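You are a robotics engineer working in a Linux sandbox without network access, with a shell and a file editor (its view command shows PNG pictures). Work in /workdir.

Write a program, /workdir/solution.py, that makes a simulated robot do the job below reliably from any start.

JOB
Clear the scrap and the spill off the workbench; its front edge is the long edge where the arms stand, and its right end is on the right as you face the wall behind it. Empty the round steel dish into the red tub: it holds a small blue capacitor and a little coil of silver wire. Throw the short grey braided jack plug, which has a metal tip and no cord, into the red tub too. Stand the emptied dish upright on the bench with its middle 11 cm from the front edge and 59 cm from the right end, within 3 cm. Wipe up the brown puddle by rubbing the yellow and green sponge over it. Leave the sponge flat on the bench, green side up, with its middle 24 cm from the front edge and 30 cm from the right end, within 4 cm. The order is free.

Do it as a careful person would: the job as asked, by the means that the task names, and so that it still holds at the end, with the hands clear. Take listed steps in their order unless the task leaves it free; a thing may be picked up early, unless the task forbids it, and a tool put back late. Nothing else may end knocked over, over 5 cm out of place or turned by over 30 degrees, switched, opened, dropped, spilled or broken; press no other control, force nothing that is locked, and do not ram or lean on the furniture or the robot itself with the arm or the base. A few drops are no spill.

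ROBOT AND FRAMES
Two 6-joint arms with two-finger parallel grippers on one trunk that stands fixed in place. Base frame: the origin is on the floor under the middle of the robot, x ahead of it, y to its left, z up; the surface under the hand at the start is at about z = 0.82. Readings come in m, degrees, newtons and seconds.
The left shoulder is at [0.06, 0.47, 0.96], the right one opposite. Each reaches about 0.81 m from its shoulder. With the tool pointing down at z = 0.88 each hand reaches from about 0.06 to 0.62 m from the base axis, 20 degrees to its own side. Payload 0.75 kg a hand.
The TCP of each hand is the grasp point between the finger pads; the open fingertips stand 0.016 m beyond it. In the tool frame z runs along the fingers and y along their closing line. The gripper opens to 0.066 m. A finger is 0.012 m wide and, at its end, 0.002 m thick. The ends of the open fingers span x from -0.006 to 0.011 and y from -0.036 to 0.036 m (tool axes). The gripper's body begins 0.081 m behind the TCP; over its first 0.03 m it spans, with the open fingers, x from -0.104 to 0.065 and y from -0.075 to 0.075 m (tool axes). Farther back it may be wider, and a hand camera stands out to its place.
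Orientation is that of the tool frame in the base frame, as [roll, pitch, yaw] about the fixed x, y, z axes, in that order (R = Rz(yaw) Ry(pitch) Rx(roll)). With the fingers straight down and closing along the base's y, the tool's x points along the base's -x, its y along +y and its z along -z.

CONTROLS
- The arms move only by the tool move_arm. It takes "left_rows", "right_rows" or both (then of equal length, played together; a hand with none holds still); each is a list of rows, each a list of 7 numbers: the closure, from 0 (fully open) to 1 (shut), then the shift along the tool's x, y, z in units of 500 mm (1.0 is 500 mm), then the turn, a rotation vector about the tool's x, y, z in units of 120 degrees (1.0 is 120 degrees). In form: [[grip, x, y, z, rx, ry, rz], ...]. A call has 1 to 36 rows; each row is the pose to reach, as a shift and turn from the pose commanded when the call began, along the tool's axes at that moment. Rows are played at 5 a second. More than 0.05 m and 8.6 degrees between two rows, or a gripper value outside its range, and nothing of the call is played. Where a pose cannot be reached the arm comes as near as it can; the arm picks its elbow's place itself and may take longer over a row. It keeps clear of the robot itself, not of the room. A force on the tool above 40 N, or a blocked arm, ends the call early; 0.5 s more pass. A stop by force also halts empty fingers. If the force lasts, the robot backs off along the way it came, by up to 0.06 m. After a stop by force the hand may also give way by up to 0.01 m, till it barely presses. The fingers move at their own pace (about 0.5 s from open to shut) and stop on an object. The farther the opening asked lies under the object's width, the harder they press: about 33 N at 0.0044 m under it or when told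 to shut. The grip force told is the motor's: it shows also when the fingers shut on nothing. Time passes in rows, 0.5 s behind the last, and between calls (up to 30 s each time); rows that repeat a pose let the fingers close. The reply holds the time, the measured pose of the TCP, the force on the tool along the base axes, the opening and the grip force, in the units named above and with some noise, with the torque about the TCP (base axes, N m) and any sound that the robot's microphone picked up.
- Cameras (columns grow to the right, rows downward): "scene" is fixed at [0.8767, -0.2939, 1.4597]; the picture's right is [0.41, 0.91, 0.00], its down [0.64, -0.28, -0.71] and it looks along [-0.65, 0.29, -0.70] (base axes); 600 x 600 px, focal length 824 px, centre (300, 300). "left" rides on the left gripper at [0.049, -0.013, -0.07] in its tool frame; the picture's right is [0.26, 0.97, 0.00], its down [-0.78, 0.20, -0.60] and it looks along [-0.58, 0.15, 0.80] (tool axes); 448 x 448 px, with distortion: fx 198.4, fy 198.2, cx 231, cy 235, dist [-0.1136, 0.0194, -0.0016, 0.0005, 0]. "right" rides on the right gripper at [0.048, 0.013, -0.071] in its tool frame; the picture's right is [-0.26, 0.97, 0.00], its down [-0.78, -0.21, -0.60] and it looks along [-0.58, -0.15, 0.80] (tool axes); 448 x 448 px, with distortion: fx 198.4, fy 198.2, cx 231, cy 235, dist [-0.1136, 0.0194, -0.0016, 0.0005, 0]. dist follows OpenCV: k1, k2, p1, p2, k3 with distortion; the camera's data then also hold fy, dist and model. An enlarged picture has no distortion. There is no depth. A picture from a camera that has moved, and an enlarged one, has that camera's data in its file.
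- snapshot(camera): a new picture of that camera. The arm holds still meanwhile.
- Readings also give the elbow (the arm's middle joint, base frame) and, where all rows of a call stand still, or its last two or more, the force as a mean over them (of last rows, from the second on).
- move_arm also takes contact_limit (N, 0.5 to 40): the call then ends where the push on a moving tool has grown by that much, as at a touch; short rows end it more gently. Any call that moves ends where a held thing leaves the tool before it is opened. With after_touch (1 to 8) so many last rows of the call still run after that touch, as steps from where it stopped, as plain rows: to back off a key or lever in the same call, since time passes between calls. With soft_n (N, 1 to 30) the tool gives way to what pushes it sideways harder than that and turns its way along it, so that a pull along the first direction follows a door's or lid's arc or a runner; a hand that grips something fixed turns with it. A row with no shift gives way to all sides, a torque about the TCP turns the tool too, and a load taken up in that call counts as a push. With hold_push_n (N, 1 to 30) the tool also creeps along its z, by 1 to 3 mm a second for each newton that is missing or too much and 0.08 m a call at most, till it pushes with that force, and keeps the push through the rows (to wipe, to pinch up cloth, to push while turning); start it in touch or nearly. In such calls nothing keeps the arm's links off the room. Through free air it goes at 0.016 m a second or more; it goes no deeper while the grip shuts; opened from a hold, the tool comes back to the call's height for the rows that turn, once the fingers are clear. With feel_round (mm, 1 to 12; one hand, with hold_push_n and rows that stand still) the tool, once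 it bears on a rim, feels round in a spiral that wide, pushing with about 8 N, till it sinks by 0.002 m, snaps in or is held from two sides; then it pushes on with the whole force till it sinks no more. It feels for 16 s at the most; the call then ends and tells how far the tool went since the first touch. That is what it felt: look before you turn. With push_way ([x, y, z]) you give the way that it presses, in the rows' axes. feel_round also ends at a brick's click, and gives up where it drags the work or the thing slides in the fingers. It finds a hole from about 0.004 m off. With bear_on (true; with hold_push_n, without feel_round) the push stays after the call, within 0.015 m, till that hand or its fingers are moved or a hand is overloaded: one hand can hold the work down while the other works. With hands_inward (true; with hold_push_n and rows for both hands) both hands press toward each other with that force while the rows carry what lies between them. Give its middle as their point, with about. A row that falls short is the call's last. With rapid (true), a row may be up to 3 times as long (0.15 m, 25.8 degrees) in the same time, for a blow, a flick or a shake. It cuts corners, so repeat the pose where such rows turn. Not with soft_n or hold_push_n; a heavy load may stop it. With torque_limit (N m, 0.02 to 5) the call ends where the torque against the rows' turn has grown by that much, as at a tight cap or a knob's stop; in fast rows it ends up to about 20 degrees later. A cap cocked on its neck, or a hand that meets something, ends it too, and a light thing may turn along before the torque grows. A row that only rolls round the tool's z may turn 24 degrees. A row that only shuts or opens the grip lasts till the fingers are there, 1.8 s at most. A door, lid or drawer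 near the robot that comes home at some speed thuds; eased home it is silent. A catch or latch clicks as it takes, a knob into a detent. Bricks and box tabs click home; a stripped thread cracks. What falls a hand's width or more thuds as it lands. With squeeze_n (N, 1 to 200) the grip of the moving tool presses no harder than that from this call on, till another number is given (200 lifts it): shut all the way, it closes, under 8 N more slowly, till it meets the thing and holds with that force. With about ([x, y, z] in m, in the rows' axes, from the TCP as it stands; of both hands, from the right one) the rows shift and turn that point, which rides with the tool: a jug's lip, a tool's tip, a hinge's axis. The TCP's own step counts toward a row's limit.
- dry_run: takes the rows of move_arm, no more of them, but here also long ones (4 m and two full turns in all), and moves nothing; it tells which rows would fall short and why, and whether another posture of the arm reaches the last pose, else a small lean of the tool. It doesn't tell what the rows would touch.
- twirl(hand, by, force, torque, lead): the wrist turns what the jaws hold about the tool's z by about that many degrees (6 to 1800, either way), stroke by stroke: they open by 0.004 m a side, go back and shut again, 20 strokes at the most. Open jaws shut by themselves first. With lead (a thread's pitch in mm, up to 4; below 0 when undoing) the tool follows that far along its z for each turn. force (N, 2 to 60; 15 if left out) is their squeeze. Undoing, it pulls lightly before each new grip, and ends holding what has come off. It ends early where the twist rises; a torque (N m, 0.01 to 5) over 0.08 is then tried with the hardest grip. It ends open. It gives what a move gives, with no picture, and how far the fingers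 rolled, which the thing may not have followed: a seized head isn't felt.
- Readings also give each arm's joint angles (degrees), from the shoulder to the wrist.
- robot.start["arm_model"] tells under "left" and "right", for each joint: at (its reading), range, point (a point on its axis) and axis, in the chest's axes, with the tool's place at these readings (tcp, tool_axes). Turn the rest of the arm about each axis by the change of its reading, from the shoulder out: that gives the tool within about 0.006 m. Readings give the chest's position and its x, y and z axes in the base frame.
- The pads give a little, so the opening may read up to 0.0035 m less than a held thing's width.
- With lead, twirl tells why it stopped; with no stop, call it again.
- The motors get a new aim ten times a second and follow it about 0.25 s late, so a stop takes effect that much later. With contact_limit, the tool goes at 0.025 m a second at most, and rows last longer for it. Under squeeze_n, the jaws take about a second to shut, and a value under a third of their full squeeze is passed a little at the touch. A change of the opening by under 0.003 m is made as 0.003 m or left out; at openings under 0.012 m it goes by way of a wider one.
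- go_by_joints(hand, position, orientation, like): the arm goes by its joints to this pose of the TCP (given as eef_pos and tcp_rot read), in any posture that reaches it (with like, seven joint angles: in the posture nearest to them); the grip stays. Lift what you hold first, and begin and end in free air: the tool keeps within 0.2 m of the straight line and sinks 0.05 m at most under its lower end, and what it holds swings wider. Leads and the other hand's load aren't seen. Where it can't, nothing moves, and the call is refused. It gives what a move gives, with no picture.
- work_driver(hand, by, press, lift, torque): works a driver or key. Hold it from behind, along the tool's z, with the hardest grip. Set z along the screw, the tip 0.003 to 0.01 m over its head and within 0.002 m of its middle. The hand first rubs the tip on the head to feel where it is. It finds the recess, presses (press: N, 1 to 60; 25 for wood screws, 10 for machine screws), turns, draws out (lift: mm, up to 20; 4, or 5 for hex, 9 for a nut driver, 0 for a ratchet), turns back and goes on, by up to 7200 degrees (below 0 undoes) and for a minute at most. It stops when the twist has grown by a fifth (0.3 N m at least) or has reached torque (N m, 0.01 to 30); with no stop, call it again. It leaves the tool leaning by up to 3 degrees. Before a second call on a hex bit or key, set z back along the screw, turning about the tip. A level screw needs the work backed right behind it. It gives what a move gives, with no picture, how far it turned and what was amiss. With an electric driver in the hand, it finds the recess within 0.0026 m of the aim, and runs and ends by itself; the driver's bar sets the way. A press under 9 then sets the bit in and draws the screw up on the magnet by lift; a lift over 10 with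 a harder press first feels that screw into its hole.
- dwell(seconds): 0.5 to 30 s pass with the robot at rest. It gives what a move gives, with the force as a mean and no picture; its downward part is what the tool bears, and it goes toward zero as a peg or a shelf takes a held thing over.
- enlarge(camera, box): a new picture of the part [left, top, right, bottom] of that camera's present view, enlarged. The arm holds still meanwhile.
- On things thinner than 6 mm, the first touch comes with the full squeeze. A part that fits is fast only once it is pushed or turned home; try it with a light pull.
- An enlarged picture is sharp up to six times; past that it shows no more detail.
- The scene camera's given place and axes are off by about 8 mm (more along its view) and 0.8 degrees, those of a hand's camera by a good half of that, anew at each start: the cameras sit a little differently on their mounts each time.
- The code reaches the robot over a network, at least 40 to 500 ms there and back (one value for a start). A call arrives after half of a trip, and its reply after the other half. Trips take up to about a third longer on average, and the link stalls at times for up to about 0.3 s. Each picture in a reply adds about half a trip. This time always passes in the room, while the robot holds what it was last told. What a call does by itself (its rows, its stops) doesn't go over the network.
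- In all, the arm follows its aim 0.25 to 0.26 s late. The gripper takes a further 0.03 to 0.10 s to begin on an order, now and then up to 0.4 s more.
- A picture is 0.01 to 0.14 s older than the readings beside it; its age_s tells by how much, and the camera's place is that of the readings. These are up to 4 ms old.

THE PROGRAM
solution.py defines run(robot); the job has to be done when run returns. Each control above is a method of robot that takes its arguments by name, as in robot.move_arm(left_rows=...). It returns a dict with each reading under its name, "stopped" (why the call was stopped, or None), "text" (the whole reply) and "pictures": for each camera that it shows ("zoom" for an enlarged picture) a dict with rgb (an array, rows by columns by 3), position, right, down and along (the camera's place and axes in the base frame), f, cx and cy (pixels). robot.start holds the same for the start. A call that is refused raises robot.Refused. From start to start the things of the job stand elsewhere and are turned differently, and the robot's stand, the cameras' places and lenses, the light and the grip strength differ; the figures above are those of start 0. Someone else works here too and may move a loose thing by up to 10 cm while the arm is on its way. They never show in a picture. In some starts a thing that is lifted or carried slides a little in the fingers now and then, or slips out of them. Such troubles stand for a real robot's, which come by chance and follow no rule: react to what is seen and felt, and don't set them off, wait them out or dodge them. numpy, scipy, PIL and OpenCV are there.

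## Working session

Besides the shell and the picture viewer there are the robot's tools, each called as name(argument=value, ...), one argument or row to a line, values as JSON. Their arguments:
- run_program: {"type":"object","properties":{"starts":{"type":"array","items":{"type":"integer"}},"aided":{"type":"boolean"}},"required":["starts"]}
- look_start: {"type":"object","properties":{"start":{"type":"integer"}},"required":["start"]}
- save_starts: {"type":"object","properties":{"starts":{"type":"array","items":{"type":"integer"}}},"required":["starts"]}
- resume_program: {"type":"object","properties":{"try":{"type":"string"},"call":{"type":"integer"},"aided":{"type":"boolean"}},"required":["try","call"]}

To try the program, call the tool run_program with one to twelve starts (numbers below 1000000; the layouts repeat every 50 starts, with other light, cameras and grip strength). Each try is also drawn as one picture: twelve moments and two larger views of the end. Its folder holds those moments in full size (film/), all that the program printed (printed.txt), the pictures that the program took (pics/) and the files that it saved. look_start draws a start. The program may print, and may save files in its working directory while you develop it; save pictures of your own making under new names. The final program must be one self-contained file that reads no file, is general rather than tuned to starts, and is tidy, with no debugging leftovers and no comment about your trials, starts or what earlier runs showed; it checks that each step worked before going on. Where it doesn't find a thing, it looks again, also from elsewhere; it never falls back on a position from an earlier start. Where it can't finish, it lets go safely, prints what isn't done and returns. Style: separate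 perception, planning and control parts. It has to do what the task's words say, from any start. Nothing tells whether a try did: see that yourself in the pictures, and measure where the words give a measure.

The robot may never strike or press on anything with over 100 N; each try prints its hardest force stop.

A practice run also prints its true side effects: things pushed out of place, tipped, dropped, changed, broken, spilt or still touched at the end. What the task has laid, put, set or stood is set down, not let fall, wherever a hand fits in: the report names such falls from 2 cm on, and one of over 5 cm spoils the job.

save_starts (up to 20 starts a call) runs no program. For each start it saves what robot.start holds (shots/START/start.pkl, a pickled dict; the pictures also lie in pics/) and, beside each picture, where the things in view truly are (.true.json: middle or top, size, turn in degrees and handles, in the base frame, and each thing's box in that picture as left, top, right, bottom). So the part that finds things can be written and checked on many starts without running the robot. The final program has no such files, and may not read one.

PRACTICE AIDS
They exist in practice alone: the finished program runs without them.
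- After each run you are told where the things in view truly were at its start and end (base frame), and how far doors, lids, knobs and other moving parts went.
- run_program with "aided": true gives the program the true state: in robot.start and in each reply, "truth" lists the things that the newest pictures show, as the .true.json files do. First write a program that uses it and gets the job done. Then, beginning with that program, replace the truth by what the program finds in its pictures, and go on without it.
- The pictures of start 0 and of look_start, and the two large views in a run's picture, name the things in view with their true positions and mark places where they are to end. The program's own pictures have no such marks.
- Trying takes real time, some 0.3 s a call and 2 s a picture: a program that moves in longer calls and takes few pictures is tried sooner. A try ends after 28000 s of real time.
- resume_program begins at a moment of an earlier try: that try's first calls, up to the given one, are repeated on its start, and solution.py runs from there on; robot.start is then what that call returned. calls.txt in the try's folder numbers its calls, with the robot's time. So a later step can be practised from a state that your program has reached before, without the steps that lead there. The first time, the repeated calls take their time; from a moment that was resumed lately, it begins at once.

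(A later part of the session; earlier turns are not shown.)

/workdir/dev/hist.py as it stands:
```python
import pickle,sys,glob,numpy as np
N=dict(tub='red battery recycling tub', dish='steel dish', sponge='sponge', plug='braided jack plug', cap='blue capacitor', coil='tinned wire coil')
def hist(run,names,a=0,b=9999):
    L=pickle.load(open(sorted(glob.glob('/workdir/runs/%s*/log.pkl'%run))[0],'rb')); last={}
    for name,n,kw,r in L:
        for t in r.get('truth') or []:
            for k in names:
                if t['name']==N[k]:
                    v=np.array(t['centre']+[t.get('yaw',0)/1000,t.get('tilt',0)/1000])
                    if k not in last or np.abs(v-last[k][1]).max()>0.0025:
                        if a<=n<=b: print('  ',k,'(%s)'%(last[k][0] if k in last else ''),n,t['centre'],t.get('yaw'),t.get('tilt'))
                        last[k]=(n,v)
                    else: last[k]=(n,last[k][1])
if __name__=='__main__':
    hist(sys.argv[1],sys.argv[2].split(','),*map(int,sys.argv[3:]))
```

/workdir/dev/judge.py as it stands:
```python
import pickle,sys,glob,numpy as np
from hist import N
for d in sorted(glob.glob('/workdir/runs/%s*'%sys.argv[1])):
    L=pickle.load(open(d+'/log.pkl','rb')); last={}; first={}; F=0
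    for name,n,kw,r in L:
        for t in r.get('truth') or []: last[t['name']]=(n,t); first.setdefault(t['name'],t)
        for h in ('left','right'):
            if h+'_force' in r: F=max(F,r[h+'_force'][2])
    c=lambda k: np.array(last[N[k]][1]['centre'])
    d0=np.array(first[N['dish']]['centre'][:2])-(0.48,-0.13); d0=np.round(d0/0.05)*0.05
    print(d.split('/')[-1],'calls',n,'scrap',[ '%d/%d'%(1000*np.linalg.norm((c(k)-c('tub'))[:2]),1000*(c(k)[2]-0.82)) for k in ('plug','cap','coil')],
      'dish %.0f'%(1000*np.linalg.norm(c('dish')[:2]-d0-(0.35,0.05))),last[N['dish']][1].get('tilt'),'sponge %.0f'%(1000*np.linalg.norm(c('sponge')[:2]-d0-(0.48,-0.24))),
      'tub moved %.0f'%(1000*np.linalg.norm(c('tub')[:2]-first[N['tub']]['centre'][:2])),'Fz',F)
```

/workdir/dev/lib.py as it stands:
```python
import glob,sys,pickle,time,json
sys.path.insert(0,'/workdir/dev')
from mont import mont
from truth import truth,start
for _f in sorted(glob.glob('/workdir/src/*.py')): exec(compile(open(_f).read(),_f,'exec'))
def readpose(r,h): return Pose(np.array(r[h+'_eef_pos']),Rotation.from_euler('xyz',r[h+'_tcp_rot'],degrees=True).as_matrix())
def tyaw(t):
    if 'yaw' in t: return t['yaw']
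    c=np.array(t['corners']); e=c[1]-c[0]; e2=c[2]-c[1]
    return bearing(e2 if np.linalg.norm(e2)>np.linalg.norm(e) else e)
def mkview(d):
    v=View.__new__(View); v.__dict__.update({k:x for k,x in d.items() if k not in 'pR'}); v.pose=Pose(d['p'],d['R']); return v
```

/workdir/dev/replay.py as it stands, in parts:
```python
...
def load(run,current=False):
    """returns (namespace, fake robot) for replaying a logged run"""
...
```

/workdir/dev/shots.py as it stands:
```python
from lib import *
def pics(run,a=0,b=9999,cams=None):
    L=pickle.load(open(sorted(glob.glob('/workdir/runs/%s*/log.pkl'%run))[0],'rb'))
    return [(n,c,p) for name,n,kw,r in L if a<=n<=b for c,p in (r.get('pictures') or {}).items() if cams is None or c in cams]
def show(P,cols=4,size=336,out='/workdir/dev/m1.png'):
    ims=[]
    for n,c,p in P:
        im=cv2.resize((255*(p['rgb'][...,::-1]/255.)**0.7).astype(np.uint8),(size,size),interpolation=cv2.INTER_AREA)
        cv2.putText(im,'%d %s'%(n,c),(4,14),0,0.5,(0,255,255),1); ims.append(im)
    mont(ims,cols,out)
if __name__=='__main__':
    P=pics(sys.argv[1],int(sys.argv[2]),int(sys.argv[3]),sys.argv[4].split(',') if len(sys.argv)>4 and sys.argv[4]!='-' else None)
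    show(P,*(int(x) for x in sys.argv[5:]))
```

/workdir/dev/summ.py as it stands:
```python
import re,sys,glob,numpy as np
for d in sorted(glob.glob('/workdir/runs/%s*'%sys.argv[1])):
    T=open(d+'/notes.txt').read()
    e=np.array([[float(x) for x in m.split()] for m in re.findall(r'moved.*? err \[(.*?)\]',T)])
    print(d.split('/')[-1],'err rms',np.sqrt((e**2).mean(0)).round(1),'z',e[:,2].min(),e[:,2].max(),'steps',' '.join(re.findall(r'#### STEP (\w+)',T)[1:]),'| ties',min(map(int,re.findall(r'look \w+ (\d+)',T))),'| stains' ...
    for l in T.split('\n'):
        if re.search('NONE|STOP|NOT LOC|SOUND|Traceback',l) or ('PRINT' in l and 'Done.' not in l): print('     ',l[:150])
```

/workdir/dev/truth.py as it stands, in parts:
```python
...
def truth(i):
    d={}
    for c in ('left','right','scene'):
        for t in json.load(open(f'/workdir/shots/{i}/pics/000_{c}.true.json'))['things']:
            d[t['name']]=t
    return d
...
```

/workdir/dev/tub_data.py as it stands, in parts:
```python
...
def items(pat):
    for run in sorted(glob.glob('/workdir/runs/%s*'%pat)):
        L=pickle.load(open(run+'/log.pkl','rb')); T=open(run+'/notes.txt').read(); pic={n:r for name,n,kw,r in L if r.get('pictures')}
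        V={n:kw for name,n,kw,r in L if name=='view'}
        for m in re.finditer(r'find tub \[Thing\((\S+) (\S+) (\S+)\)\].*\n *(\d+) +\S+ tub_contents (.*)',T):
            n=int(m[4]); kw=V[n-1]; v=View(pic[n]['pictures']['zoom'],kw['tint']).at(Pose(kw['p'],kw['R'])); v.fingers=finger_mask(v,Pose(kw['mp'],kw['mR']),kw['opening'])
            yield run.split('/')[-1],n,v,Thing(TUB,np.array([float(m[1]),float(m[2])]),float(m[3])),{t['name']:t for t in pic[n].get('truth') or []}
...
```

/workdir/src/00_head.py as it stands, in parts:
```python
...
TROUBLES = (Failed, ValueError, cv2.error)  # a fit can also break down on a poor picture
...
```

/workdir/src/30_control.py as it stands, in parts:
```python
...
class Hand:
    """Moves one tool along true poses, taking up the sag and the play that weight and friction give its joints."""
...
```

run_program(
  starts=[74,75,52,55,56,58,59,61,62,64,65,66],
  aided=true,
)

```text
start 74: the program ran to its end; ended at 316 s after 133 calls; force stops 0; side effects: none; picture: runs/017_start74/film.png
truly, at the start (base frame, m): blue capacitor middle [0.547, -0.024, 0.83], turned -90.0 degrees; red battery recycling tub middle [0.53, 0.157, 0.847], turned -57.0 degrees; tinned wire coil middle [0.515, -0.03, 0.827], turned -90.0 degrees; braided jack plug middle [0.367, 0.203, 0.824], turned -146.0 degrees; steel dish middle [0.53, -0.03, 0.834], turned -90.0 degrees; workbench front strip top [0.415, 0.45, 0.82], turned -90.0 degrees; sponge middle [0.499, -0.133, 0.836]; microfibre cloth middle [0.418, -0.282, 0.823], its own corners [[0.325, -0.185, 0.823], [0.319, -0.37, 0.823], [0.505, -0.377, 0.823], [0.511, -0.191, 0.823]], 100% lying open; bench cleaner bottle trigger middle [0.6, -0.339,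 1.0], turned to -0.0 degrees (shut 0.0, open 20.0); green filter board middle [0.65, 0.02, 0.826], turned -82.0 degrees
truly, at the end (base frame, m): blue capacitor middle [0.508, 0.173, 0.828], turned -133.0 degrees; red battery recycling tub middle [0.531, 0.158, 0.847], turned -57.0 degrees; tinned wire coil middle [0.55, 0.15, 0.825], turned -28.0 degrees; braided jack plug middle [0.53, 0.141, 0.826], turned 162.0 degrees; steel dish middle [0.401, 0.151, 0.834], turned -44.0 degrees; workbench front strip top [0.415, 0.45, 0.82], turned -90.0 degrees; sponge middle [0.53, -0.138, 0.836]; microfibre cloth middle [0.418, -0.282, 0.823], its own corners [[0.325, -0.185, 0.823], [0.319, -0.37, 0.823], [0.505, -0.377, 0.823], [0.511, -0.191, 0.823]], 100% lying open; bench cleaner bottle trigger middle [0.6, -0.339, 1.0], turned to -0.0 degrees (shut 0.0, open 20.0); bench cleaner bottle middle [0.6, -0.37, 0.932], turned -90.0 degrees; white battery wire middle [0.632, 0.416, 0.842]; black battery wire middle [0.634, 0.416, 0.843]
truly, parts that move: bench cleaner bottle trigger turns from 0 (shut) to 20 (open) degrees: -0 at the start, -0 to -0 on the way, -0 at the end
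Done.

start 75: the program ran to its end; ended at 354 s after 138 calls; force stops 0; side effects: none; picture: runs/017_start75/film.png
truly, at the start (base frame, m): blue capacitor middle [0.497, -0.074, 0.83], turned -90.0 degrees; red battery recycling tub middle [0.482, 0.034, 0.847], turned 173.0 degrees; tinned wire coil middle [0.465, -0.08, 0.827], turned -90.0 degrees; braided jack plug middle [0.402, 0.272, 0.824], turned 34.0 degrees; steel dish middle [0.48, -0.08, 0.834], turned -90.0 degrees; workbench front strip top [0.365, 0.4, 0.82], turned -90.0 degrees; sponge middle [0.347, -0.164, 0.836]; microfibre cloth middle [0.368, -0.332, 0.823], its own corners [[0.275, -0.234, 0.823], [0.269, -0.42, 0.823], [0.455, -0.427, 0.823], [0.461, -0.241, 0.823]], 100% lying open; bench cleaner bottle trigger middle [0.55, -0.389, 1.0], turned to -0.0 degrees (shut 0.0, open 20.0); green filter board middle [0.6, -0.03, 0.826], turned -82.0 degrees
truly, at the end (base frame, m): blue capacitor middle [0.494, -0.001, 0.828], turned -19.0 degrees; red battery recycling tub middle [0.482, 0.034, 0.847], turned 173.0 degrees; tinned wire coil middle [0.466, 0.004, 0.825], turned -28.0 degrees; braided jack plug middle [0.496, 0.033, 0.826], turned -52.0 degrees; steel dish middle [0.348, 0.1, 0.834], turned -82.0 degrees; workbench front strip top [0.365, 0.4, 0.82], turned -90.0 degrees; sponge middle [0.48, -0.188, 0.836]; bench cleaner bottle trigger middle [0.55, -0.389, 1.0], turned to -0.0 degrees (shut 0.0, open 20.0); microfibre cloth middle [0.368, -0.332, 0.823], its own corners [[0.275, -0.234, 0.823], [0.269, -0.42, 0.823], [0.455, -0.427, 0.823], [0.461, -0.241, 0.823]], 100% lying open; bench cleaner bottle middle [0.55, -0.42, 0.932],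 turned -90.0 degrees; white battery wire middle [0.582, 0.366, 0.842]; black battery wire middle [0.584, 0.366, 0.843]; open radio middle [0.61, 0.456, 0.845], turned -90.0 degrees; flux brush middle [0.581, -0.32, 0.828], turned -10.0 degrees; battery pack middle [0.605, 0.293, 0.829], turned -89.0 degrees
truly, parts that move: bench cleaner bottle trigger turns from 0 (shut) to 20 (open) degrees: -0 at the start, -0 to -0 on the way, -0 at the end
Done.

start 52: the program ran to its end; ended at 333 s after 134 calls; force stops 0; side effects: none; picture: runs/017_start52/film.png
truly, at the start (base frame, m): blue capacitor middle [0.497, -0.024, 0.83], turned -90.0 degrees; red battery recycling tub middle [0.468, 0.204, 0.847], turned -36.0 degrees; tinned wire coil middle [0.465, -0.03, 0.827], turned -90.0 degrees; braided jack plug middle [0.327, 0.278, 0.824], turned -163.0 degrees; steel dish middle [0.48, -0.03, 0.834], turned -90.0 degrees; workbench front strip top [0.365, 0.45, 0.82], turned -90.0 degrees; sponge middle [0.299, -0.122, 0.836]; microfibre cloth middle [0.368, -0.282, 0.823], its own corners [[0.275, -0.184, 0.823], [0.269, -0.37, 0.823], [0.455, -0.377, 0.823], [0.461, -0.191, 0.823]], 100% lying open; battery pack middle [0.605, 0.343, 0.829], turned -89.0 degrees; back cover middle [0.61, 0.334, 0.824], turned -89.0 degrees; precision screwdriver middle [0.685, 0.234, 0.825], turned -131.0 degrees; green filter board middle [0.6, 0.02, 0.826], turned -82.0 degrees; small hex driver middle [0.693, 0.178, 0.826], turned -154.0 degrees; open radio middle [0.61, 0.506, 0.845], turned -90.0 degrees; bench cleaner bottle middle [0.55, -0.37, 0.932], turned -90.0 degrees; silicone work mat middle [0.668, 0.442, 0.822], turned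 -87.0 degrees
truly, at the end (base frame, m): blue capacitor middle [0.477, 0.206, 0.829], turned -76.0 degrees; red battery recycling tub middle [0.468, 0.204, 0.847], turned -36.0 degrees; tinned wire coil middle [0.469, 0.244, 0.83], turned -139.0 degrees; braided jack plug middle [0.467, 0.185, 0.826], turned -163.0 degrees; steel dish middle [0.353, 0.148, 0.834], turned -63.0 degrees; workbench front strip top [0.365, 0.45, 0.82], turned -90.0 degrees; sponge middle [0.479, -0.141, 0.836]; bench cleaner bottle trigger middle [0.55, -0.339, 1.0], turned to -0.0 degrees (shut 0.0, open 20.0); microfibre cloth middle [0.368, -0.282, 0.823], its own corners [[0.275, -0.184, 0.823], [0.269, -0.37, 0.823], [0.455, -0.377, 0.823], [0.461, -0.191, 0.823]], 100% lying open; bench cleaner bottle middle [0.55, -0.37, 0.932], turned -90.0 degrees; battery plug middle [0.577, 0.424, 0.849], turned -90.0 degrees; white battery wire middle [0.582, 0.416, 0.842]; black battery wire middle [0.584, 0.416, 0.843]; open radio middle [0.61, 0.506, 0.845], turned -90.0 degrees; battery pack middle [0.605, 0.343, 0.829], turned -89.0 degrees; back cover middle [0.61, 0.334, 0.824], turned -89.0 degrees
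truly, parts that move: bench cleaner bottle trigger turns from 0 (shut) to 20 (open) degrees: -0 at the start, -0 to -0 on the way, -0 at the end
Done.

start 55: the program ran to its end; ended at 361 s after 147 calls; force stops 0; side effects: none; picture: runs/017_start55/film.png
truly, at the start (base frame, m): blue capacitor middle [0.447, -0.024, 0.83], turned -90.0 degrees; red battery recycling tub middle [0.42, 0.13, 0.847], turned -90.0 degrees; tinned wire coil middle [0.415, -0.03, 0.827], turned -90.0 degrees; braided jack plug middle [0.31, 0.132, 0.824], turned 7.0 degrees; steel dish middle [0.43, -0.03, 0.834], turned -90.0 degrees; workbench front strip top [0.315, 0.45, 0.82], turned -90.0 degrees; sponge middle [0.278, -0.11, 0.836]; bench cleaner bottle trigger middle [0.5, -0.339, 1.0], turned to -0.0 degrees (shut 0.0, open 20.0); microfibre cloth middle [0.318, -0.282, 0.823], its own corners [[0.225, -0.184, 0.823], [0.219, -0.37, 0.823], [0.405, -0.377, 0.823], [0.411, -0.191, 0.823]], 100% lying open; bench cleaner bottle middle [0.5, -0.37, 0.932], turned -90.0 degrees; green filter board middle [0.55, 0.02, 0.826], turned -82.0 degrees; battery pack middle [0.555, 0.343, 0.829], turned -89.0 degrees; back cover middle [0.56, 0.334, 0.824], turned -89.0 degrees; flux brush middle [0.531, -0.27, 0.828], turned -10.0 degrees; flux pen's cap middle [0.592, -0.131, 0.826], turned 0.0 degrees; small hex driver middle [0.643, 0.178, 0.826], turned -154.0 degrees
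truly, at the end (base frame, m): blue capacitor middle [0.44, 0.145, 0.828], turned -57.0 degrees; red battery recycling tub middle [0.42, 0.13, 0.847], turned -90.0 degrees; tinned wire coil middle [0.42, 0.149, 0.825], turned 169.0 degrees; braided jack plug middle [0.42, 0.131, 0.826], turned -43.0 degrees; steel dish middle [0.3, 0.15, 0.834], turned -32.0 degrees; sponge middle [0.424, -0.14, 0.836]; bench cleaner bottle trigger middle [0.5, -0.339, 1.0], turned to -0.0 degrees (shut 0.0, open 20.0); bench cleaner bottle middle [0.5, -0.37, 0.932], turned -90.0 degrees; microfibre cloth middle [0.318, -0.282, 0.823], its own corners [[0.225, -0.184, 0.823], [0.219, -0.37, 0.823], [0.405, -0.377, 0.823], [0.411, -0.191, 0.823]], 100% lying open; battery pack middle [0.555, 0.343, 0.829], turned -89.0 degrees; back cover middle [0.56, 0.334, 0.824], turned -89.0 degrees; flux brush middle [0.531, -0.27, 0.828], turned -10.0 degrees; silicone work mat middle [0.618, 0.442, 0.822], turned -87.0 degrees
truly, parts that move: bench cleaner bottle trigger turns from 0 (shut) to 20 (open) degrees: -0 at the start, -0 to -0 on the way, -0 at the end; soldering station switch turns from -12 (shut) to 12 (open) degrees: -12 at the start, -12 to -12 on the way, -12 at the end
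wipe: the sponge is not in the fingers
Done.

start 56: the program ran to its end; ended at 399 s after 152 calls; force stops 0; side effects: none; picture: runs/017_start56/film.png
truly, at the start (base frame, m): blue capacitor middle [0.547, -0.024, 0.83], turned -90.0 degrees; red battery recycling tub middle [0.535, 0.132, 0.847], turned -5.0 degrees; tinned wire coil middle [0.515, -0.03, 0.827], turned -90.0 degrees; braided jack plug middle [0.44, 0.114, 0.824], turned 42.0 degrees; steel dish middle [0.53, -0.03, 0.834], turned -90.0 degrees; workbench front strip top [0.415, 0.45, 0.82], turned -90.0 degrees; sponge middle [0.365, -0.094, 0.836]; microfibre cloth middle [0.418, -0.282, 0.823], its own corners [[0.325, -0.185, 0.823], [0.319, -0.37, 0.823], [0.505, -0.377, 0.823], [0.511, -0.191, 0.823]], 100% lying open; bench cleaner bottle trigger middle [0.6, -0.339, 1.0], turned to -0.0 degrees (shut 0.0, open 20.0); green filter board middle [0.65, 0.02, 0.826], turned -82.0 degrees; battery pack middle [0.656, 0.342, 0.829], turned -89.0 degrees
truly, at the end (base frame, m): blue capacitor middle [0.537, 0.106, 0.833], turned 108.0 degrees; red battery recycling tub middle [0.535, 0.133, 0.847], turned -5.0 degrees; tinned wire coil middle [0.532, 0.097, 0.825], turned -177.0 degrees; braided jack plug middle [0.529, 0.133, 0.826], turned 145.0 degrees; steel dish middle [0.401, 0.15, 0.834], turned -41.0 degrees; workbench front strip top [0.415, 0.45, 0.82], turned -90.0 degrees; sponge middle [0.525, -0.143, 0.836]; microfibre cloth middle [0.418, -0.282, 0.823], its own corners [[0.325, -0.185, 0.823], [0.319, -0.37, 0.823], [0.505, -0.377, 0.823], [0.511, -0.191, 0.823]], 100% lying open; bench cleaner bottle trigger middle [0.6, -0.339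, 1.0], turned to -0.0 degrees (shut 0.0, open 20.0); bench cleaner bottle middle [0.6, -0.37, 0.932], turned -90.0 degrees
truly, parts that move: bench cleaner bottle trigger turns from 0 (shut) to 20 (open) degrees: -0 at the start, -0 to -0 on the way, -0 at the end; soldering station switch turns from -12 (shut) to 12 (open) degrees: -12 at the start, -12 to -12 on the way, -12 at the end
survey: the bench's edges don't show
Done.

start 58: the program ran to its end; ended at 352 s after 135 calls; force stops 0; side effects: none; picture: runs/017_start58/film.png
truly, at the start (base frame, m): blue capacitor middle [0.497, -0.074, 0.83], turned -90.0 degrees; red battery recycling tub middle [0.457, 0.082, 0.847], turned -103.0 degrees; tinned wire coil middle [0.465, -0.08, 0.827], turned -90.0 degrees; braided jack plug middle [0.34, 0.151, 0.824], turned 134.0 degrees; steel dish middle [0.48, -0.08, 0.834], turned -90.0 degrees; workbench front strip top [0.365, 0.4, 0.82], turned -90.0 degrees; sponge middle [0.4, -0.183, 0.836]; microfibre cloth middle [0.368, -0.332, 0.823], its own corners [[0.275, -0.234, 0.823], [0.269, -0.42, 0.823], [0.455, -0.427, 0.823], [0.461, -0.241, 0.823]], 100% lying open; bench cleaner bottle trigger middle [0.55, -0.389, 1.0], turned to -0.0 degrees (shut 0.0, open 20.0); bench cleaner bottle middle [0.55, -0.42, 0.932], turned -90.0 degrees; green filter board middle [0.6, -0.03, 0.826], turned -82.0 degrees
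truly, at the end (base frame, m): blue capacitor middle [0.488, 0.099, 0.828], turned -3.0 degrees; red battery recycling tub middle [0.457, 0.082, 0.847], turned -103.0 degrees; tinned wire coil middle [0.466, 0.106, 0.828], turned 151.0 degrees; braided jack plug middle [0.475, 0.074, 0.826], turned 164.0 degrees; steel dish middle [0.352, 0.101, 0.834], turned -45.0 degrees; workbench front strip top [0.365, 0.4, 0.82], turned -90.0 degrees; sponge middle [0.483, -0.193, 0.836]; bench cleaner bottle trigger middle [0.55, -0.389, 1.0], turned to -0.0 degrees (shut 0.0, open 20.0); microfibre cloth middle [0.368, -0.332, 0.823], its own corners [[0.275, -0.234, 0.823], [0.269, -0.42, 0.823], [0.455, -0.427, 0.823], [0.461, -0.241, 0.823]], 100% lying open; bench cleaner bottle middle [0.55, -0.42, 0.932], turned -90.0 degrees; open radio middle [0.61, 0.456, 0.845], turned -90.0 degrees; flux brush middle [0.581, -0.32, 0.828], turned -10.0 degrees; battery pack middle [0.605, 0.293, 0.829], turned -89.0 degrees
truly, parts that move: bench cleaner bottle trigger turns from 0 (shut) to 20 (open) degrees: -0 at the start, -0 to -0 on the way, -0 at the end
Done.

start 59: the program ran to its end; ended at 336 s after 132 calls; force stops 0; side effects: none; picture: runs/017_start59/film.png
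truly, at the start (base frame, m): blue capacitor middle [0.547, -0.124, 0.83], turned -90.0 degrees; red battery recycling tub middle [0.517, -0.008, 0.847], turned 173.0 degrees; tinned wire coil middle [0.515, -0.13, 0.827], turned -90.0 degrees; braided jack plug middle [0.505, 0.166, 0.824], turned -127.0 degrees; steel dish middle [0.53, -0.13, 0.834], turned -90.0 degrees; sponge middle [0.373, -0.227, 0.836]; microfibre cloth middle [0.418, -0.382, 0.823], its own corners [[0.325, -0.285, 0.823], [0.319, -0.47, 0.823], [0.505, -0.477, 0.823], [0.511, -0.291, 0.823]], 100% lying open; bench cleaner bottle trigger middle [0.6, -0.439, 1.0], turned to -0.0 degrees (shut 0.0, open 20.0); bench cleaner bottle middle [0.6, -0.47, 0.932], turned -90.0 degrees; green filter board middle [0.65, -0.08, 0.826], turned -82.0 degrees; flux brush middle [0.631, -0.37, 0.828], turned -10.0 degrees; flux pen's cap middle [0.692, -0.231, 0.826], turned 0.0 degrees; flux pen middle [0.692, -0.184, 0.826], turned 0.0 degrees; soldering iron middle [0.786, -0.25, 0.9], turned 0.0 degrees
truly, at the end (base frame, m): blue capacitor middle [0.544, 0.013, 0.828], turned -176.0 degrees; red battery recycling tub middle [0.516, -0.008, 0.847], turned 173.0 degrees; tinned wire coil middle [0.491, -0.025, 0.83], turned -176.0 degrees; braided jack plug middle [0.536, -0.018, 0.826], turned -11.0 degrees; steel dish middle [0.399, 0.052, 0.834], turned -84.0 degrees; sponge middle [0.532, -0.239, 0.836]; microfibre cloth middle [0.418, -0.382, 0.823], its own corners [[0.325, -0.285, 0.823], [0.319, -0.47, 0.823], [0.505, -0.477, 0.823], [0.511, -0.291, 0.823]], 100% lying open; bench cleaner bottle trigger middle [0.6, -0.439, 1.0], turned to -0.0 degrees (shut 0.0, open 20.0); bench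 cleaner bottle middle [0.6, -0.47, 0.932], turned -90.0 degrees
truly, parts that move: bench cleaner bottle trigger turns from 0 (shut) to 20 (open) degrees: -0 at the start, -0 to -0 on the way, -0 at the end
Done.

start 61: the program ran to its end; ended at 374 s after 155 calls; force stops 0; side effects: none; picture: runs/017_start61/film.png
truly, at the start (base frame, m): blue capacitor middle [0.497, -0.124, 0.83], turned -90.0 degrees; red battery recycling tub middle [0.459, 0.079, 0.847], turned -108.0 degrees; tinned wire coil middle [0.465, -0.13, 0.827], turned -90.0 degrees; braided jack plug middle [0.303, 0.086, 0.824], turned 59.0 degrees; steel dish middle [0.48, -0.13, 0.834], turned -90.0 degrees; workbench front strip top [0.365, 0.35, 0.82], turned -90.0 degrees; sponge middle [0.326, -0.217, 0.836]; bench cleaner bottle trigger middle [0.55, -0.439, 1.0], turned to -0.0 degrees (shut 0.0, open 20.0); microfibre cloth middle [0.368, -0.382, 0.823], its own corners [[0.275, -0.284, 0.823], [0.269, -0.47, 0.823], [0.455, -0.477, 0.823], [0.461, -0.291, 0.823]], 100% lying open; bench cleaner bottle middle [0.55, -0.47, 0.932], turned -90.0 degrees; flux brush middle [0.581, -0.37, 0.828], turned -10.0 degrees; green filter board middle [0.6, -0.08, 0.826], turned -82.0 degrees; flux pen's cap middle [0.642, -0.231, 0.826], turned 0.0 degrees; flux pen middle [0.642, -0.183, 0.826], turned 0.0 degrees; soldering iron middle [0.736, -0.25, 0.9], turned 0.0 degrees; battery pack middle [0.605, 0.243, 0.829], turned -89.0 degrees
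truly, at the end (base frame, m): blue capacitor middle [0.459, 0.095, 0.828], turned 21.0 degrees; red battery recycling tub middle [0.46, 0.079, 0.847], turned -108.0 degrees; tinned wire coil middle [0.48, 0.082, 0.825], turned 6.0 degrees; braided jack plug middle [0.449, 0.065, 0.826], turned -100.0 degrees; steel dish middle [0.347, 0.048, 0.834], turned -45.0 degrees; sponge middle [0.478, -0.239, 0.836]; microfibre cloth middle [0.368, -0.382, 0.823], its own corners [[0.275, -0.284, 0.823], [0.269, -0.47, 0.823], [0.455, -0.477, 0.823], [0.461, -0.291, 0.823]], 100% lying open; bench cleaner bottle trigger middle [0.55, -0.439, 1.0], turned to -0.0 degrees (shut 0.0, open 20.0); bench cleaner bottle middle [0.55, -0.47, 0.932], turned -90.0 degrees; white battery wire middle [0.582, 0.316, 0.842]; black battery wire middle [0.584, 0.316, 0.843]; open radio middle [0.61, 0.406, 0.845], turned -90.0 degrees; flux brush middle [0.581, -0.37, 0.828], turned -10.0 degrees
truly, parts that move: bench cleaner bottle trigger turns from 0 (shut) to 20 (open) degrees: -0 at the start, -0 to -0 on the way, -0 at the end
Done.

start 62: the program ran to its end; ended at 382 s after 154 calls; force stops 0; side effects: none; picture: runs/017_start62/film.png
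truly, at the start (base frame, m): blue capacitor middle [0.547, -0.074, 0.83], turned -90.0 degrees; red battery recycling tub middle [0.538, 0.048, 0.847], turned -14.0 degrees; tinned wire coil middle [0.515, -0.08, 0.827], turned -90.0 degrees; braided jack plug middle [0.428, 0.104, 0.824], turned -116.0 degrees; steel dish middle [0.53, -0.08, 0.834], turned -90.0 degrees; workbench front strip top [0.415, 0.4, 0.82], turned -90.0 degrees; sponge middle [0.423, -0.184, 0.836]; microfibre cloth middle [0.418, -0.332, 0.823], its own corners [[0.325, -0.234, 0.823], [0.319, -0.42, 0.823], [0.505, -0.427, 0.823], [0.511, -0.241, 0.823]], 100% lying open; bench cleaner bottle trigger middle [0.6, -0.389, 1.0], turned to -0.0 degrees (shut 0.0, open 20.0); green filter board middle [0.65, -0.03, 0.826], turned -82.0 degrees; bench cleaner bottle middle [0.6, -0.42, 0.932], turned -90.0 degrees; battery pack middle [0.655, 0.293, 0.829], turned -89.0 degrees; back cover middle [0.66, 0.284, 0.824], turned -89.0 degrees
truly, at the end (base frame, m): blue capacitor middle [0.531, 0.048, 0.828], turned -7.0 degrees; red battery recycling tub middle [0.538, 0.048, 0.847], turned -14.0 degrees; tinned wire coil middle [0.517, 0.077, 0.825], turned -161.0 degrees; braided jack plug middle [0.555, 0.036, 0.826], turned 4.0 degrees; steel dish middle [0.401, 0.1, 0.834], turned -39.0 degrees; workbench front strip top [0.415, 0.4, 0.82], turned -90.0 degrees; sponge middle [0.53, -0.188, 0.836]; microfibre cloth middle [0.418, -0.332, 0.823], its own corners [[0.325, -0.234, 0.823], [0.319, -0.42, 0.823], [0.505, -0.427, 0.823], [0.511, -0.241, 0.823]], 100% lying open; bench cleaner bottle trigger middle [0.6, -0.389, 1.0], turned to -0.0 degrees (shut 0.0, open 20.0); bench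 cleaner bottle middle [0.6, -0.42, 0.932], turned -90.0 degrees; white battery wire middle [0.632, 0.366, 0.842]; black battery wire middle [0.634, 0.366, 0.843]
truly, parts that move: bench cleaner bottle trigger turns from 0 (shut) to 20 (open) degrees: -0 at the start, -0 to -0 on the way, -0 at the end
Done.

start 64: the program ran to its end; ended at 355 s after 150 calls; force stops 0; side effects: none; picture: runs/017_start64/film.png
truly, at the start (base frame, m): blue capacitor middle [0.547, -0.124, 0.83], turned -90.0 degrees; red battery recycling tub middle [0.462, 0.154, 0.847], turned -175.0 degrees; tinned wire coil middle [0.515, -0.13, 0.827], turned -90.0 degrees; braided jack plug middle [0.351, 0.16, 0.824], turned -103.0 degrees; steel dish middle [0.53, -0.13, 0.834], turned -90.0 degrees; sponge middle [0.383, -0.22, 0.836]; bench cleaner bottle trigger middle [0.6, -0.439, 1.0], turned to -0.0 degrees (shut 0.0, open 20.0); microfibre cloth middle [0.418, -0.382, 0.823], its own corners [[0.325, -0.285, 0.823], [0.319, -0.47, 0.823], [0.505, -0.477, 0.823], [0.511, -0.291, 0.823]], 100% lying open; bench cleaner bottle middle [0.6, -0.47, 0.932], turned -90.0 degrees; flux brush middle [0.631, -0.37, 0.828], turned -10.0 degrees; flux pen's cap middle [0.692, -0.231, 0.826], turned 0.0 degrees; flux pen middle [0.692, -0.184, 0.826], turned 0.0 degrees; soldering iron middle [0.786, -0.25, 0.9], turned 0.0 degrees; green filter board middle [0.65, -0.08, 0.826], turned -82.0 degrees; soldering iron's cord middle [0.792, -0.267, 0.845]; solder reel middle [0.778, -0.167, 0.834], turned -90.0 degrees
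truly, at the end (base frame, m): blue capacitor middle [0.474, 0.164, 0.828], turned -96.0 degrees; red battery recycling tub middle [0.462, 0.154, 0.847], turned -175.0 degrees; tinned wire coil middle [0.439, 0.123, 0.825], turned 54.0 degrees; braided jack plug middle [0.455, 0.142, 0.826], turned -40.0 degrees; steel dish middle [0.403, 0.05, 0.834], turned -83.0 degrees; workbench front strip top [0.415, 0.35, 0.82], turned -90.0 degrees; sponge middle [0.531, -0.24, 0.836]; microfibre cloth middle [0.418, -0.382, 0.823], its own corners [[0.325, -0.285, 0.823], [0.319, -0.47, 0.823], [0.505, -0.477, 0.823], [0.511, -0.291, 0.823]], 100% lying open; bench cleaner bottle trigger middle [0.6, -0.439, 1.0], turned to -0.0 degrees (shut 0.0, open 20.0); bench cleaner bottle middle [0.6, -0.47, 0.932], turned -90.0 degrees
truly, parts that move: bench cleaner bottle trigger turns from 0 (shut) to 20 (open) degrees: -0 at the start, -0 to -0 on the way, -0 at the end
Done.

start 65: the program ran to its end; ended at 356 s after 136 calls; force stops 0; side effects: none; picture: runs/017_start65/film.png
truly, at the start (base frame, m): blue capacitor middle [0.447, -0.074, 0.83], turned -90.0 degrees; red battery recycling tub middle [0.424, 0.068, 0.847], turned 122.0 degrees; tinned wire coil middle [0.415, -0.08, 0.827], turned -90.0 degrees; braided jack plug middle [0.353, 0.274, 0.824], turned 116.0 degrees; steel dish middle [0.43, -0.08, 0.834], turned -90.0 degrees; workbench front strip top [0.315, 0.4, 0.82], turned -90.0 degrees; sponge middle [0.273, -0.173, 0.836]; microfibre cloth middle [0.318, -0.332, 0.823], its own corners [[0.225, -0.235, 0.823], [0.219, -0.42, 0.823], [0.405, -0.427, 0.823], [0.411, -0.241, 0.823]], 100% lying open; green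 filter board middle [0.55, -0.03, 0.826], turned -82.0 degrees; battery pack middle [0.556, 0.292, 0.829], turned -89.0 degrees; flux pen middle [0.592, -0.134, 0.826], turned 0.0 degrees; small hex driver middle [0.643, 0.128, 0.826], turned -154.0 degrees; back cover middle [0.56, 0.284, 0.824], turned -89.0 degrees; flux pen's cap middle [0.592, -0.181, 0.826], turned 0.0 degrees; bench cleaner bottle middle [0.5, -0.42, 0.932], turned -90.0 degrees; precision screwdriver middle [0.635, 0.184, 0.825], turned -131.0 degrees
truly, at the end (base frame, m): blue capacitor middle [0.411, 0.071, 0.828], turned 52.0 degrees; red battery recycling tub middle [0.424, 0.068, 0.847], turned 122.0 degrees; tinned wire coil middle [0.456, 0.059, 0.825], turned -82.0 degrees; braided jack plug middle [0.438, 0.064, 0.826], turned 53.0 degrees; steel dish middle [0.3, 0.099, 0.834], turned -152.0 degrees; workbench front strip top [0.315, 0.4, 0.82], turned -90.0 degrees; sponge middle [0.439, -0.186, 0.836]; bench cleaner bottle trigger middle [0.5, -0.389, 1.0], turned to -0.0 degrees (shut 0.0, open 20.0); microfibre cloth middle [0.318, -0.332, 0.823], its own corners [[0.225, -0.235, 0.823], [0.219, -0.42, 0.823], [0.405, -0.427, 0.823], [0.411, -0.241, 0.823]], 100% lying open; bench cleaner bottle middle [0.5, -0.42, 0.932], turned -90.0 degrees; open radio middle [0.56, 0.456, 0.845], turned -90.0 degrees; battery pack middle [0.556, 0.292, 0.829], turned -89.0 degrees; flux brush middle [0.531, -0.32, 0.828], turned -10.0 degrees; back cover middle [0.56, 0.284, 0.824], turned -89.0 degrees; silicone work mat middle [0.618, 0.392, 0.822], turned -87.0 degrees
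truly, parts that move: bench cleaner bottle trigger turns from 0 (shut) to 20 (open) degrees: -0 at the start, -0 to -0 on the way, -0 at the end
Done.

start 66: the program ran to its end; ended at 319 s after 129 calls; force stops 0; side effects: none; picture: runs/017_start66/film.png
truly, at the start (base frame, m): blue capacitor middle [0.497, -0.074, 0.83], turned -90.0 degrees; red battery recycling tub middle [0.485, 0.081, 0.847], turned -165.0 degrees; tinned wire coil middle [0.465, -0.08, 0.827], turned -90.0 degrees; braided jack plug middle [0.45, 0.305, 0.824], turned 28.0 degrees; steel dish middle [0.48, -0.08, 0.834], turned -90.0 degrees; workbench front strip top [0.365, 0.4, 0.82], turned -90.0 degrees; sponge middle [0.347, -0.173, 0.836]; microfibre cloth middle [0.368, -0.332, 0.823], its own corners [[0.275, -0.235, 0.823], [0.269, -0.42, 0.823], [0.455, -0.427, 0.823], [0.461, -0.241, 0.823]], 100% lying open; green filter board middle [0.6, -0.03, 0.826], turned -82.0 degrees; bench cleaner bottle middle [0.55, -0.42, 0.932], turned -90.0 degrees; flux pen middle [0.642, -0.134, 0.826], turned 0.0 degrees; flux pen's cap middle [0.642, -0.181, 0.826], turned 0.0 degrees; flux brush middle [0.581, -0.32, 0.828], turned -10.0 degrees; soldering iron middle [0.736, -0.2, 0.9], turned 0.0 degrees
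truly, at the end (base frame, m): blue capacitor middle [0.501, 0.097, 0.828], turned -9.0 degrees; red battery recycling tub middle [0.485, 0.081, 0.847], turned -164.0 degrees; tinned wire coil middle [0.455, 0.075, 0.825], turned -83.0 degrees; braided jack plug middle [0.489, 0.073, 0.826], turned -6.0 degrees; steel dish middle [0.352, 0.101, 0.834], turned -37.0 degrees; workbench front strip top [0.365, 0.4, 0.82], turned -90.0 degrees; sponge middle [0.481, -0.187, 0.836]; bench cleaner bottle trigger middle [0.55, -0.389, 1.0], turned to -0.0 degrees (shut 0.0, open 20.0); microfibre cloth middle [0.368, -0.332, 0.823], its own corners [[0.275, -0.235, 0.823], [0.269, -0.42, 0.823], [0.455, -0.427, 0.823], [0.461, -0.241, 0.823]], 100% lying open; bench cleaner bottle middle [0.55, -0.42, 0.932], turned -90.0 degrees; open radio middle [0.61, 0.456, 0.845], turned -90.0 degrees; battery pack middle [0.606, 0.292, 0.829], turned -89.0 degrees; flux brush middle [0.581, -0.32, 0.828], turned -10.0 degrees
truly, parts that move: bench cleaner bottle trigger turns from 0 (shut) to 20 (open) degrees: -0 at the start, -0 to -0 on the way, -0 at the end
Done.
```

```bash
cd /workdir/dev
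python judge.py 017; python summ.py 017 | cut -c1-150 | grep -v "find tub NONE\|held thing left"; grep -n -B14 -A32 "not in the fingers" ../runs/017_start55/notes.txt | cut -c1-170
```

```text
017_start52 calls 134 scrap ['19/6', '9/9', '40/10'] dish 4 0 sponge 1 tub moved 0 Fz 12.6
017_start55 calls 147 scrap ['1/6', '25/8', '18/5'] dish 0 0 sponge 6 tub moved 0 Fz 10.0
017_start56 calls 152 scrap ['6/6', '27/13', '36/5'] dish 1 0 sponge 6 tub moved 1 Fz 10.5
017_start58 calls 135 scrap ['19/6', '35/8', '25/8'] dish 2 0 sponge 4 tub moved 0 Fz 9.6
017_start59 calls 132 scrap ['22/6', '35/8', '30/10'] dish 2 0 sponge 2 tub moved 1 Fz 12.7
017_start61 calls 155 scrap ['17/6', '16/8', '20/5'] dish 4 0 sponge 2 tub moved 1 Fz 8.1
017_start62 calls 154 scrap ['20/6', '7/8', '35/5'] dish 1 0 sponge 2 tub moved 0 Fz 8.9
017_start64 calls 150 scrap ['13/6', '15/8', '38/5'] dish 3 0 sponge 1 tub moved 0 Fz 8.2
017_start65 calls 136 scrap ['14/6', '13/8', '33/5'] dish 1 0 sponge 10 tub moved 0 Fz 8.7
017_start66 calls 129 scrap ['8/6', '22/8', '30/5'] dish 2 0 sponge 3 tub moved 0 Fz 13.8
017_start74 calls 133 scrap ['17/6', '27/8', '20/5'] dish 1 0 sponge 2 tub moved 1 Fz 9.0
017_start75 calls 138 scrap ['14/6', '37/8', '33/5'] dish 2 0 sponge 2 tub moved 0 Fz 10.2
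017_start52 err rms [2.4 2.1 2.5] z -8.5 9.3 steps throw_plug empty_dish wipe | ties 50 | stains ['6281', '6806', '0']
      109 260.1   look right NOT LOCATED Pose([ 0.2969 -0.1199  0.8462] yaw 20.1 tilt 12.2) [-1.9 -1.2 -2.5] [-1.  -3.2  5.4]
017_start55 err rms [1.3 1.1 2. ] z -6.0 6.0 steps throw_plug empty_dish wipe wipe | ties 25 | stains ['4370', '4376', '2809', '0']
      107 256.2 PRINT wipe: the sponge is not in the fingers
017_start56 err rms [2.1 2.2 2.9] z -12.1 7.5 steps survey throw_plug empty_dish wipe | ties 20 | stains ['6901', '6914', '0']
       14  16.8 PRINT survey: the bench's edges don't show
       90 241.2   look left NOT LOCATED Pose([0.5662 0.1537 0.9534] yaw -249.1 tilt 102.6) [-4.4 -6.9 -6.5] [ 2.2 -0.7 -1.6]
017_start58 err rms [1.3 1.2 2.4] z -3.7 10.0 steps throw_plug empty_dish wipe | ties 37 | stains ['6803', '6827', '0']
      107 270.2   look right NOT LOCATED Pose([ 0.4021 -0.176   0.8461] yaw 8.1 tilt 11.9) [2.6 0.5 2.4] [ 2.7  0.5 -3.8]
017_start59 err rms [1.9 1.5 2.2] z -6.5 6.8 steps throw_plug empty_dish wipe | ties 22 | stains ['6855', '6875', '0']
       74 178.6   look right NOT LOCATED Pose([0.4934 0.012  0.9614] yaw -134.5 tilt 109.4) [ 16.  -11.3   0.3] [ 6.5  1.1 -2.8]
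017_start61 err rms [1.4 1.3 2.3] z -7.4 5.6 steps throw_plug empty_dish wipe | ties 47 | stains ['6872', '6886', '0']
      101 229.1   look left NOT LOCATED Pose([0.4842 0.1095 0.9694] yaw -223.3 tilt 116.8) [ 3.3 -0.6  3.6] [2.7 8.5 0.3]
017_start62 err rms [1.2 0.9 2.4] z -6.2 8.3 steps throw_plug empty_dish wipe | ties 35 | stains ['6385', '6857', '0']
       94 225.4   look left NOT LOCATED Pose([0.5663 0.0728 0.9594] yaw -248.1 tilt 101.4) [1.6 2.4 4.4] [-0.6 -2.9 -0.1]
017_start64 err rms [1.2 1.2 1.9] z -6.0 4.0 steps throw_plug empty_dish wipe | ties 50 | stains ['2691', '3263', '0']
017_start65 err rms [1.3 1.2 1.8] z -4.6 5.4 steps throw_plug empty_dish wipe | ties 46 | stains ['6883', '6894', '0']
       59 145.5   look left NOT LOCATED Pose([ 0.4332 -0.0388  0.8469] yaw -7.6 tilt 42.3) [-2.8 11.1 -7.8] [-3.9  4.   3.6]
017_start66 err rms [1.  1.2 2.2] z -7.0 8.9 steps throw_plug empty_dish wipe | ties 31 | stains ['6223', '6672', '0']
017_start74 err rms [0.9 1.  2.2] z -6.8 7.5 steps throw_plug empty_dish wipe | ties 21 | stains ['6355', '6831', '0']
       75 168.9   look left NOT LOCATED Pose([0.5494 0.1879 0.9511] yaw -232.3 tilt 100.9) [10.   8.9  9.8] [-3.3  0.7  1.8]
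017_start75 err rms [1.4 1.5 2.1] z -7.5 6.2 steps throw_plug empty_dish wipe | ties 20 | stains ['6423', '6891', '0']
124- 97 227.1     moved right Pose([ 0.2865 -0.1198  0.9102] yaw 32.2 tilt 21.5) err [-2.9 -1.1 -1.6] [-0.2  0.7  0.1] F [-4.9, -5, 3.5] w 0.066
125- 98 227.1   look right 42 Pose([ 0.2836 -0.1201  0.9067] yaw 33.6 tilt 21.7) [-0.9 -3.2 -3.5] [-3.  -1.1 -3.3]
126- 98 227.1 find sponge [Thing(0.2795 -0.1110 32.4)] true [[0.278, -0.11, 0.836], None, None]
127- 99 232.3     moved right Pose([ 0.286  -0.1201  0.8832] yaw 32.4 tilt 21.5) err [2.3 0.3 0.5] [ 0.3 -0.6 -0.2] F [1.3, 2.3, 6.3] w 0.066
128-100 233.2     moved right Pose([ 0.286  -0.1201  0.8832] yaw 32.4 tilt 21.5) err [-0.8  0.1 -0. ] [-0.1  0.   0.2] F [-3, -4, 3.3] w 0.066
129-101 233.2   look right 54 Pose([ 0.2847 -0.1201  0.883 ] yaw 32.7 tilt 21.7) [-1.4 -3.4 -3.6] [-2.9 -1.  -3.2]
130-101 233.2 find sponge [Thing(0.2794 -0.1110 32.3)] true [[0.278, -0.11, 0.836], None, None]
131-102 237.2     moved right Pose([ 0.2859 -0.12    0.8662] yaw 32.3 tilt 21.5) err [ 0.1 -0.1  0.5] [ 0.1  0.1 -0.1] F [1.8, 1.6, 6] w 0.066
132-103 241.8     moved right Pose([ 0.2757 -0.1039  0.8457] yaw 32.3 tilt 12.0) err [-0.3  0.7  0.9] [-0.1  0.2  0. ] F [0.7, -0.1, 6.2] w 0.066
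133-104 241.8   look right 73 Pose([ 0.2771 -0.1016  0.8485] yaw 32.3 tilt 10.4) [ 0.4 -1.8 -1.7] [-1.6 -2.3 -3.3]
134-105 244.6 grip right [0.042] 0.0439 4.7
135-106 246.8     moved right Pose([ 0.2766 -0.1017  0.872 ] yaw 32.3 tilt 10.5) err [0.2 1.  0.6] [ 0.5 -0.5  0. ] F [1.9, 0.1, -9.5] w 0.0439
136-106 246.8 plan_wipe 0.9656 Pose([0.2562 0.0234 0.8457] yaw -75.0 tilt 12.0) 48
137-106 246.8 route 0.4549 0.8726
138:107 256.2 PRINT wipe: the sponge is not in the fingers
139-108 258.1 grip right [0.066] 0.066 0.1
140-109 260.1     moved right Pose([ 0.2619 -0.0117  0.916 ] yaw -42.6 tilt 11.6) err [-0.4 -0.7 -0.8] [-0.1 -0.  -0.1] F [1.4, 1.8, -8.7] w 0.066
141-109 260.1 route 0.387 1.1
142-111 268.2     moved right Pose([ 0.27 -0.42  1.1 ] yaw 0.0 tilt 0.0) err [0.7 0.4 1.4] [-0.2 -0.3  0.3] F [2, 1.8, -7.2] w 0.066
143-112 268.2 find tub [Thing(0.4219 0.1303 179.7)] true [[0.42, 0.13, 0.847], -90, 0]
144-112 268.2 find dish [Thing(0.3038 0.1490 0.0)] true [[0.3, 0.15, 0.834], -32, 0]
145-112 268.2 find sponge [Thing(0.2596 -0.0071 137.7)] true [[0.257, -0.007, 0.836], None, None]
146-113 268.2 find_stains 2809
147-113 268.2 #### STEP wipe
148-114 268.2 find sponge [Thing(0.2596 -0.0071 137.9)] true [[0.257, -0.007, 0.836], None, None]
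149-114 268.2 plan_straddle right 1.144 Pose([0.0012 0.008  0.0247] yaw 0.0 tilt 24.0)
150-114 268.2 route 0.384 1.101
151-116 279.1     moved right Pose([ 0.2532 -0.016   0.9092] yaw -42.1 tilt 29.7) err [-0.6 -1.5  2. ] [0.1 0.2 0. ] F [1.3, 0.4, 6] w 0.066
152-117 279.1   look right 46 Pose([ 0.2487 -0.0137  0.9106] yaw -42.5 tilt 30.5) [-3.5  2.  -2.4] [-1.7  0.5 -2.9]
153-117 279.1 find sponge [Thing(0.2588 -0.0073 137.7)] true [[0.257, -0.007, 0.836], None, None]
154-118 283.4     moved right Pose([ 0.2524 -0.0161  0.8822] yaw -42.3 tilt 29.7) err [ 0.3  0.9 -0.9] [0.  0.1 0.2] F [1.2, 1.1, 6.2] w 0.066
155-119 283.4   look right 57 Pose([ 0.2518 -0.0147  0.8815] yaw -42.0 tilt 30.0) [-4.3  2.5 -2.2] [-1.5  0.6 -2.7]
156-119 283.4 find sponge [Thing(0.2589 -0.0072 137.7)] true [[0.257, -0.007, 0.836], None, None]
157-120 286.9     moved right Pose([ 0.2525 -0.0161  0.8652] yaw -42.3 tilt 29.7) err [-0.7 -0.2 -0.1] [-0.2 -0.2 -0. ] F [2, 0.6, 6.1] w 0.066
158-121 291.6     moved right Pose([ 0.2651 -0.0021  0.8447] yaw -42.3 tilt 24.0) err [2.5 1.3 5.6] [ 0.6 -0.3 -0.2] F [-7.6, -11.5, 4.6] w 0.066
159-122 292.6     moved right Pose([ 0.2651 -0.0021  0.8447] yaw -42.3 tilt 24.0) err [-1.  -0.2 -1.2] [-0.   0.   0.2] F [2.5, 0.9, 5.3] w 0.066
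160-123 292.6   look right 54 Pose([ 0.2656 -0.0029  0.843 ] yaw -42.5 tilt 22.5) [-2.8  1.9 -2.7] [-2.4 -0.6 -3.2]
161-124 295.6 grip right [0.042] 0.0439 6.9
162-125 297.7     moved right Pose([ 0.2645 -0.0024  0.8652] yaw -42.5 tilt 22.2) err [-0.6 -1.3 -2.4] [-0.3  0.2  0.2] F [-1.2, 0.4, -9.1] w 0.0435
163-125 297.7 plan_wipe 0.4617 Pose([0.2526 0.0069 0.8447] yaw -60.0 tilt 24.0) 45
164-125 297.7 route 0.2582 0.8628
165-126 302.2     moved right Pose([0.2526 0.0069 0.8597] yaw -60.0 tilt 24.0) err [-0.2  0.3 -0.3] [0.3 0.  0.1] F [8.1, 11.5, -6.4] w 0.0435
166-127 302.2   look right 30 Pose([0.2528 0.0085 0.8597] yaw -59.8 tilt 24.8) [-2.5  3.1 -2.4] [-2.  -0.1 -3. ]
167-132 325.7     moved right Pose([0.2526 0.0069 0.8407] yaw -60.0 tilt 24.0) err [ 3.3  1.4 -0. ] [ 0.6 -0.5 -0. ] F [11.5, 15.3, -2.5] w 0.0435
168-133 327.1     moved right Pose([0.2526 0.0069 0.8627] yaw -60.0 tilt 24.0) err [-3.6 -1.6 -5.7] [-0.7  0.5  0.1] F [-0.7, -0.9, -9.9] w 0.0435
169-134 327.1   look right 39 Pose([0.2493 0.0051 0.8568] yaw -59.9 tilt 23.7) [-2.3  2.9 -2.6] [-1.9 -0.2 -3.1]
170-134 327.1 plan_sponge_rest -0.3247 Thing(0.4305 -0.1410 345.0) [-0.0715  0.0192  0.    ]
```

```bash
cd /workdir/dev; cat > pud.py <<'E'
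import sys,re,glob
from shots import *
P=[]
for run in sys.argv[1:]:
    d=sorted(glob.glob('/workdir/runs/%s'%run))[0]
    ns=[int(l.split()[0]) for l in open(d+'/notes.txt') if 'find_stains' in l]
    L=pickle.load(open(d+'/log.pkl','rb'))
    al=[(n,c,p) for name,n,kw,r in L for c,p in (r.get('pictures') or {}).items()]
    P+=[[x for x in al if x[1]=='scene' and x[0]>10][0]]+[[x for x in al if x[1]=='zoom' and x[0]==n][0] for n in (ns[0],ns[-1])]+[[x for x in al if x[1]=='scene'][-1]]
show(P,4,400)
E
python pud.py 017_start64 017_start55 016_start25
```

```text
(no output)
```

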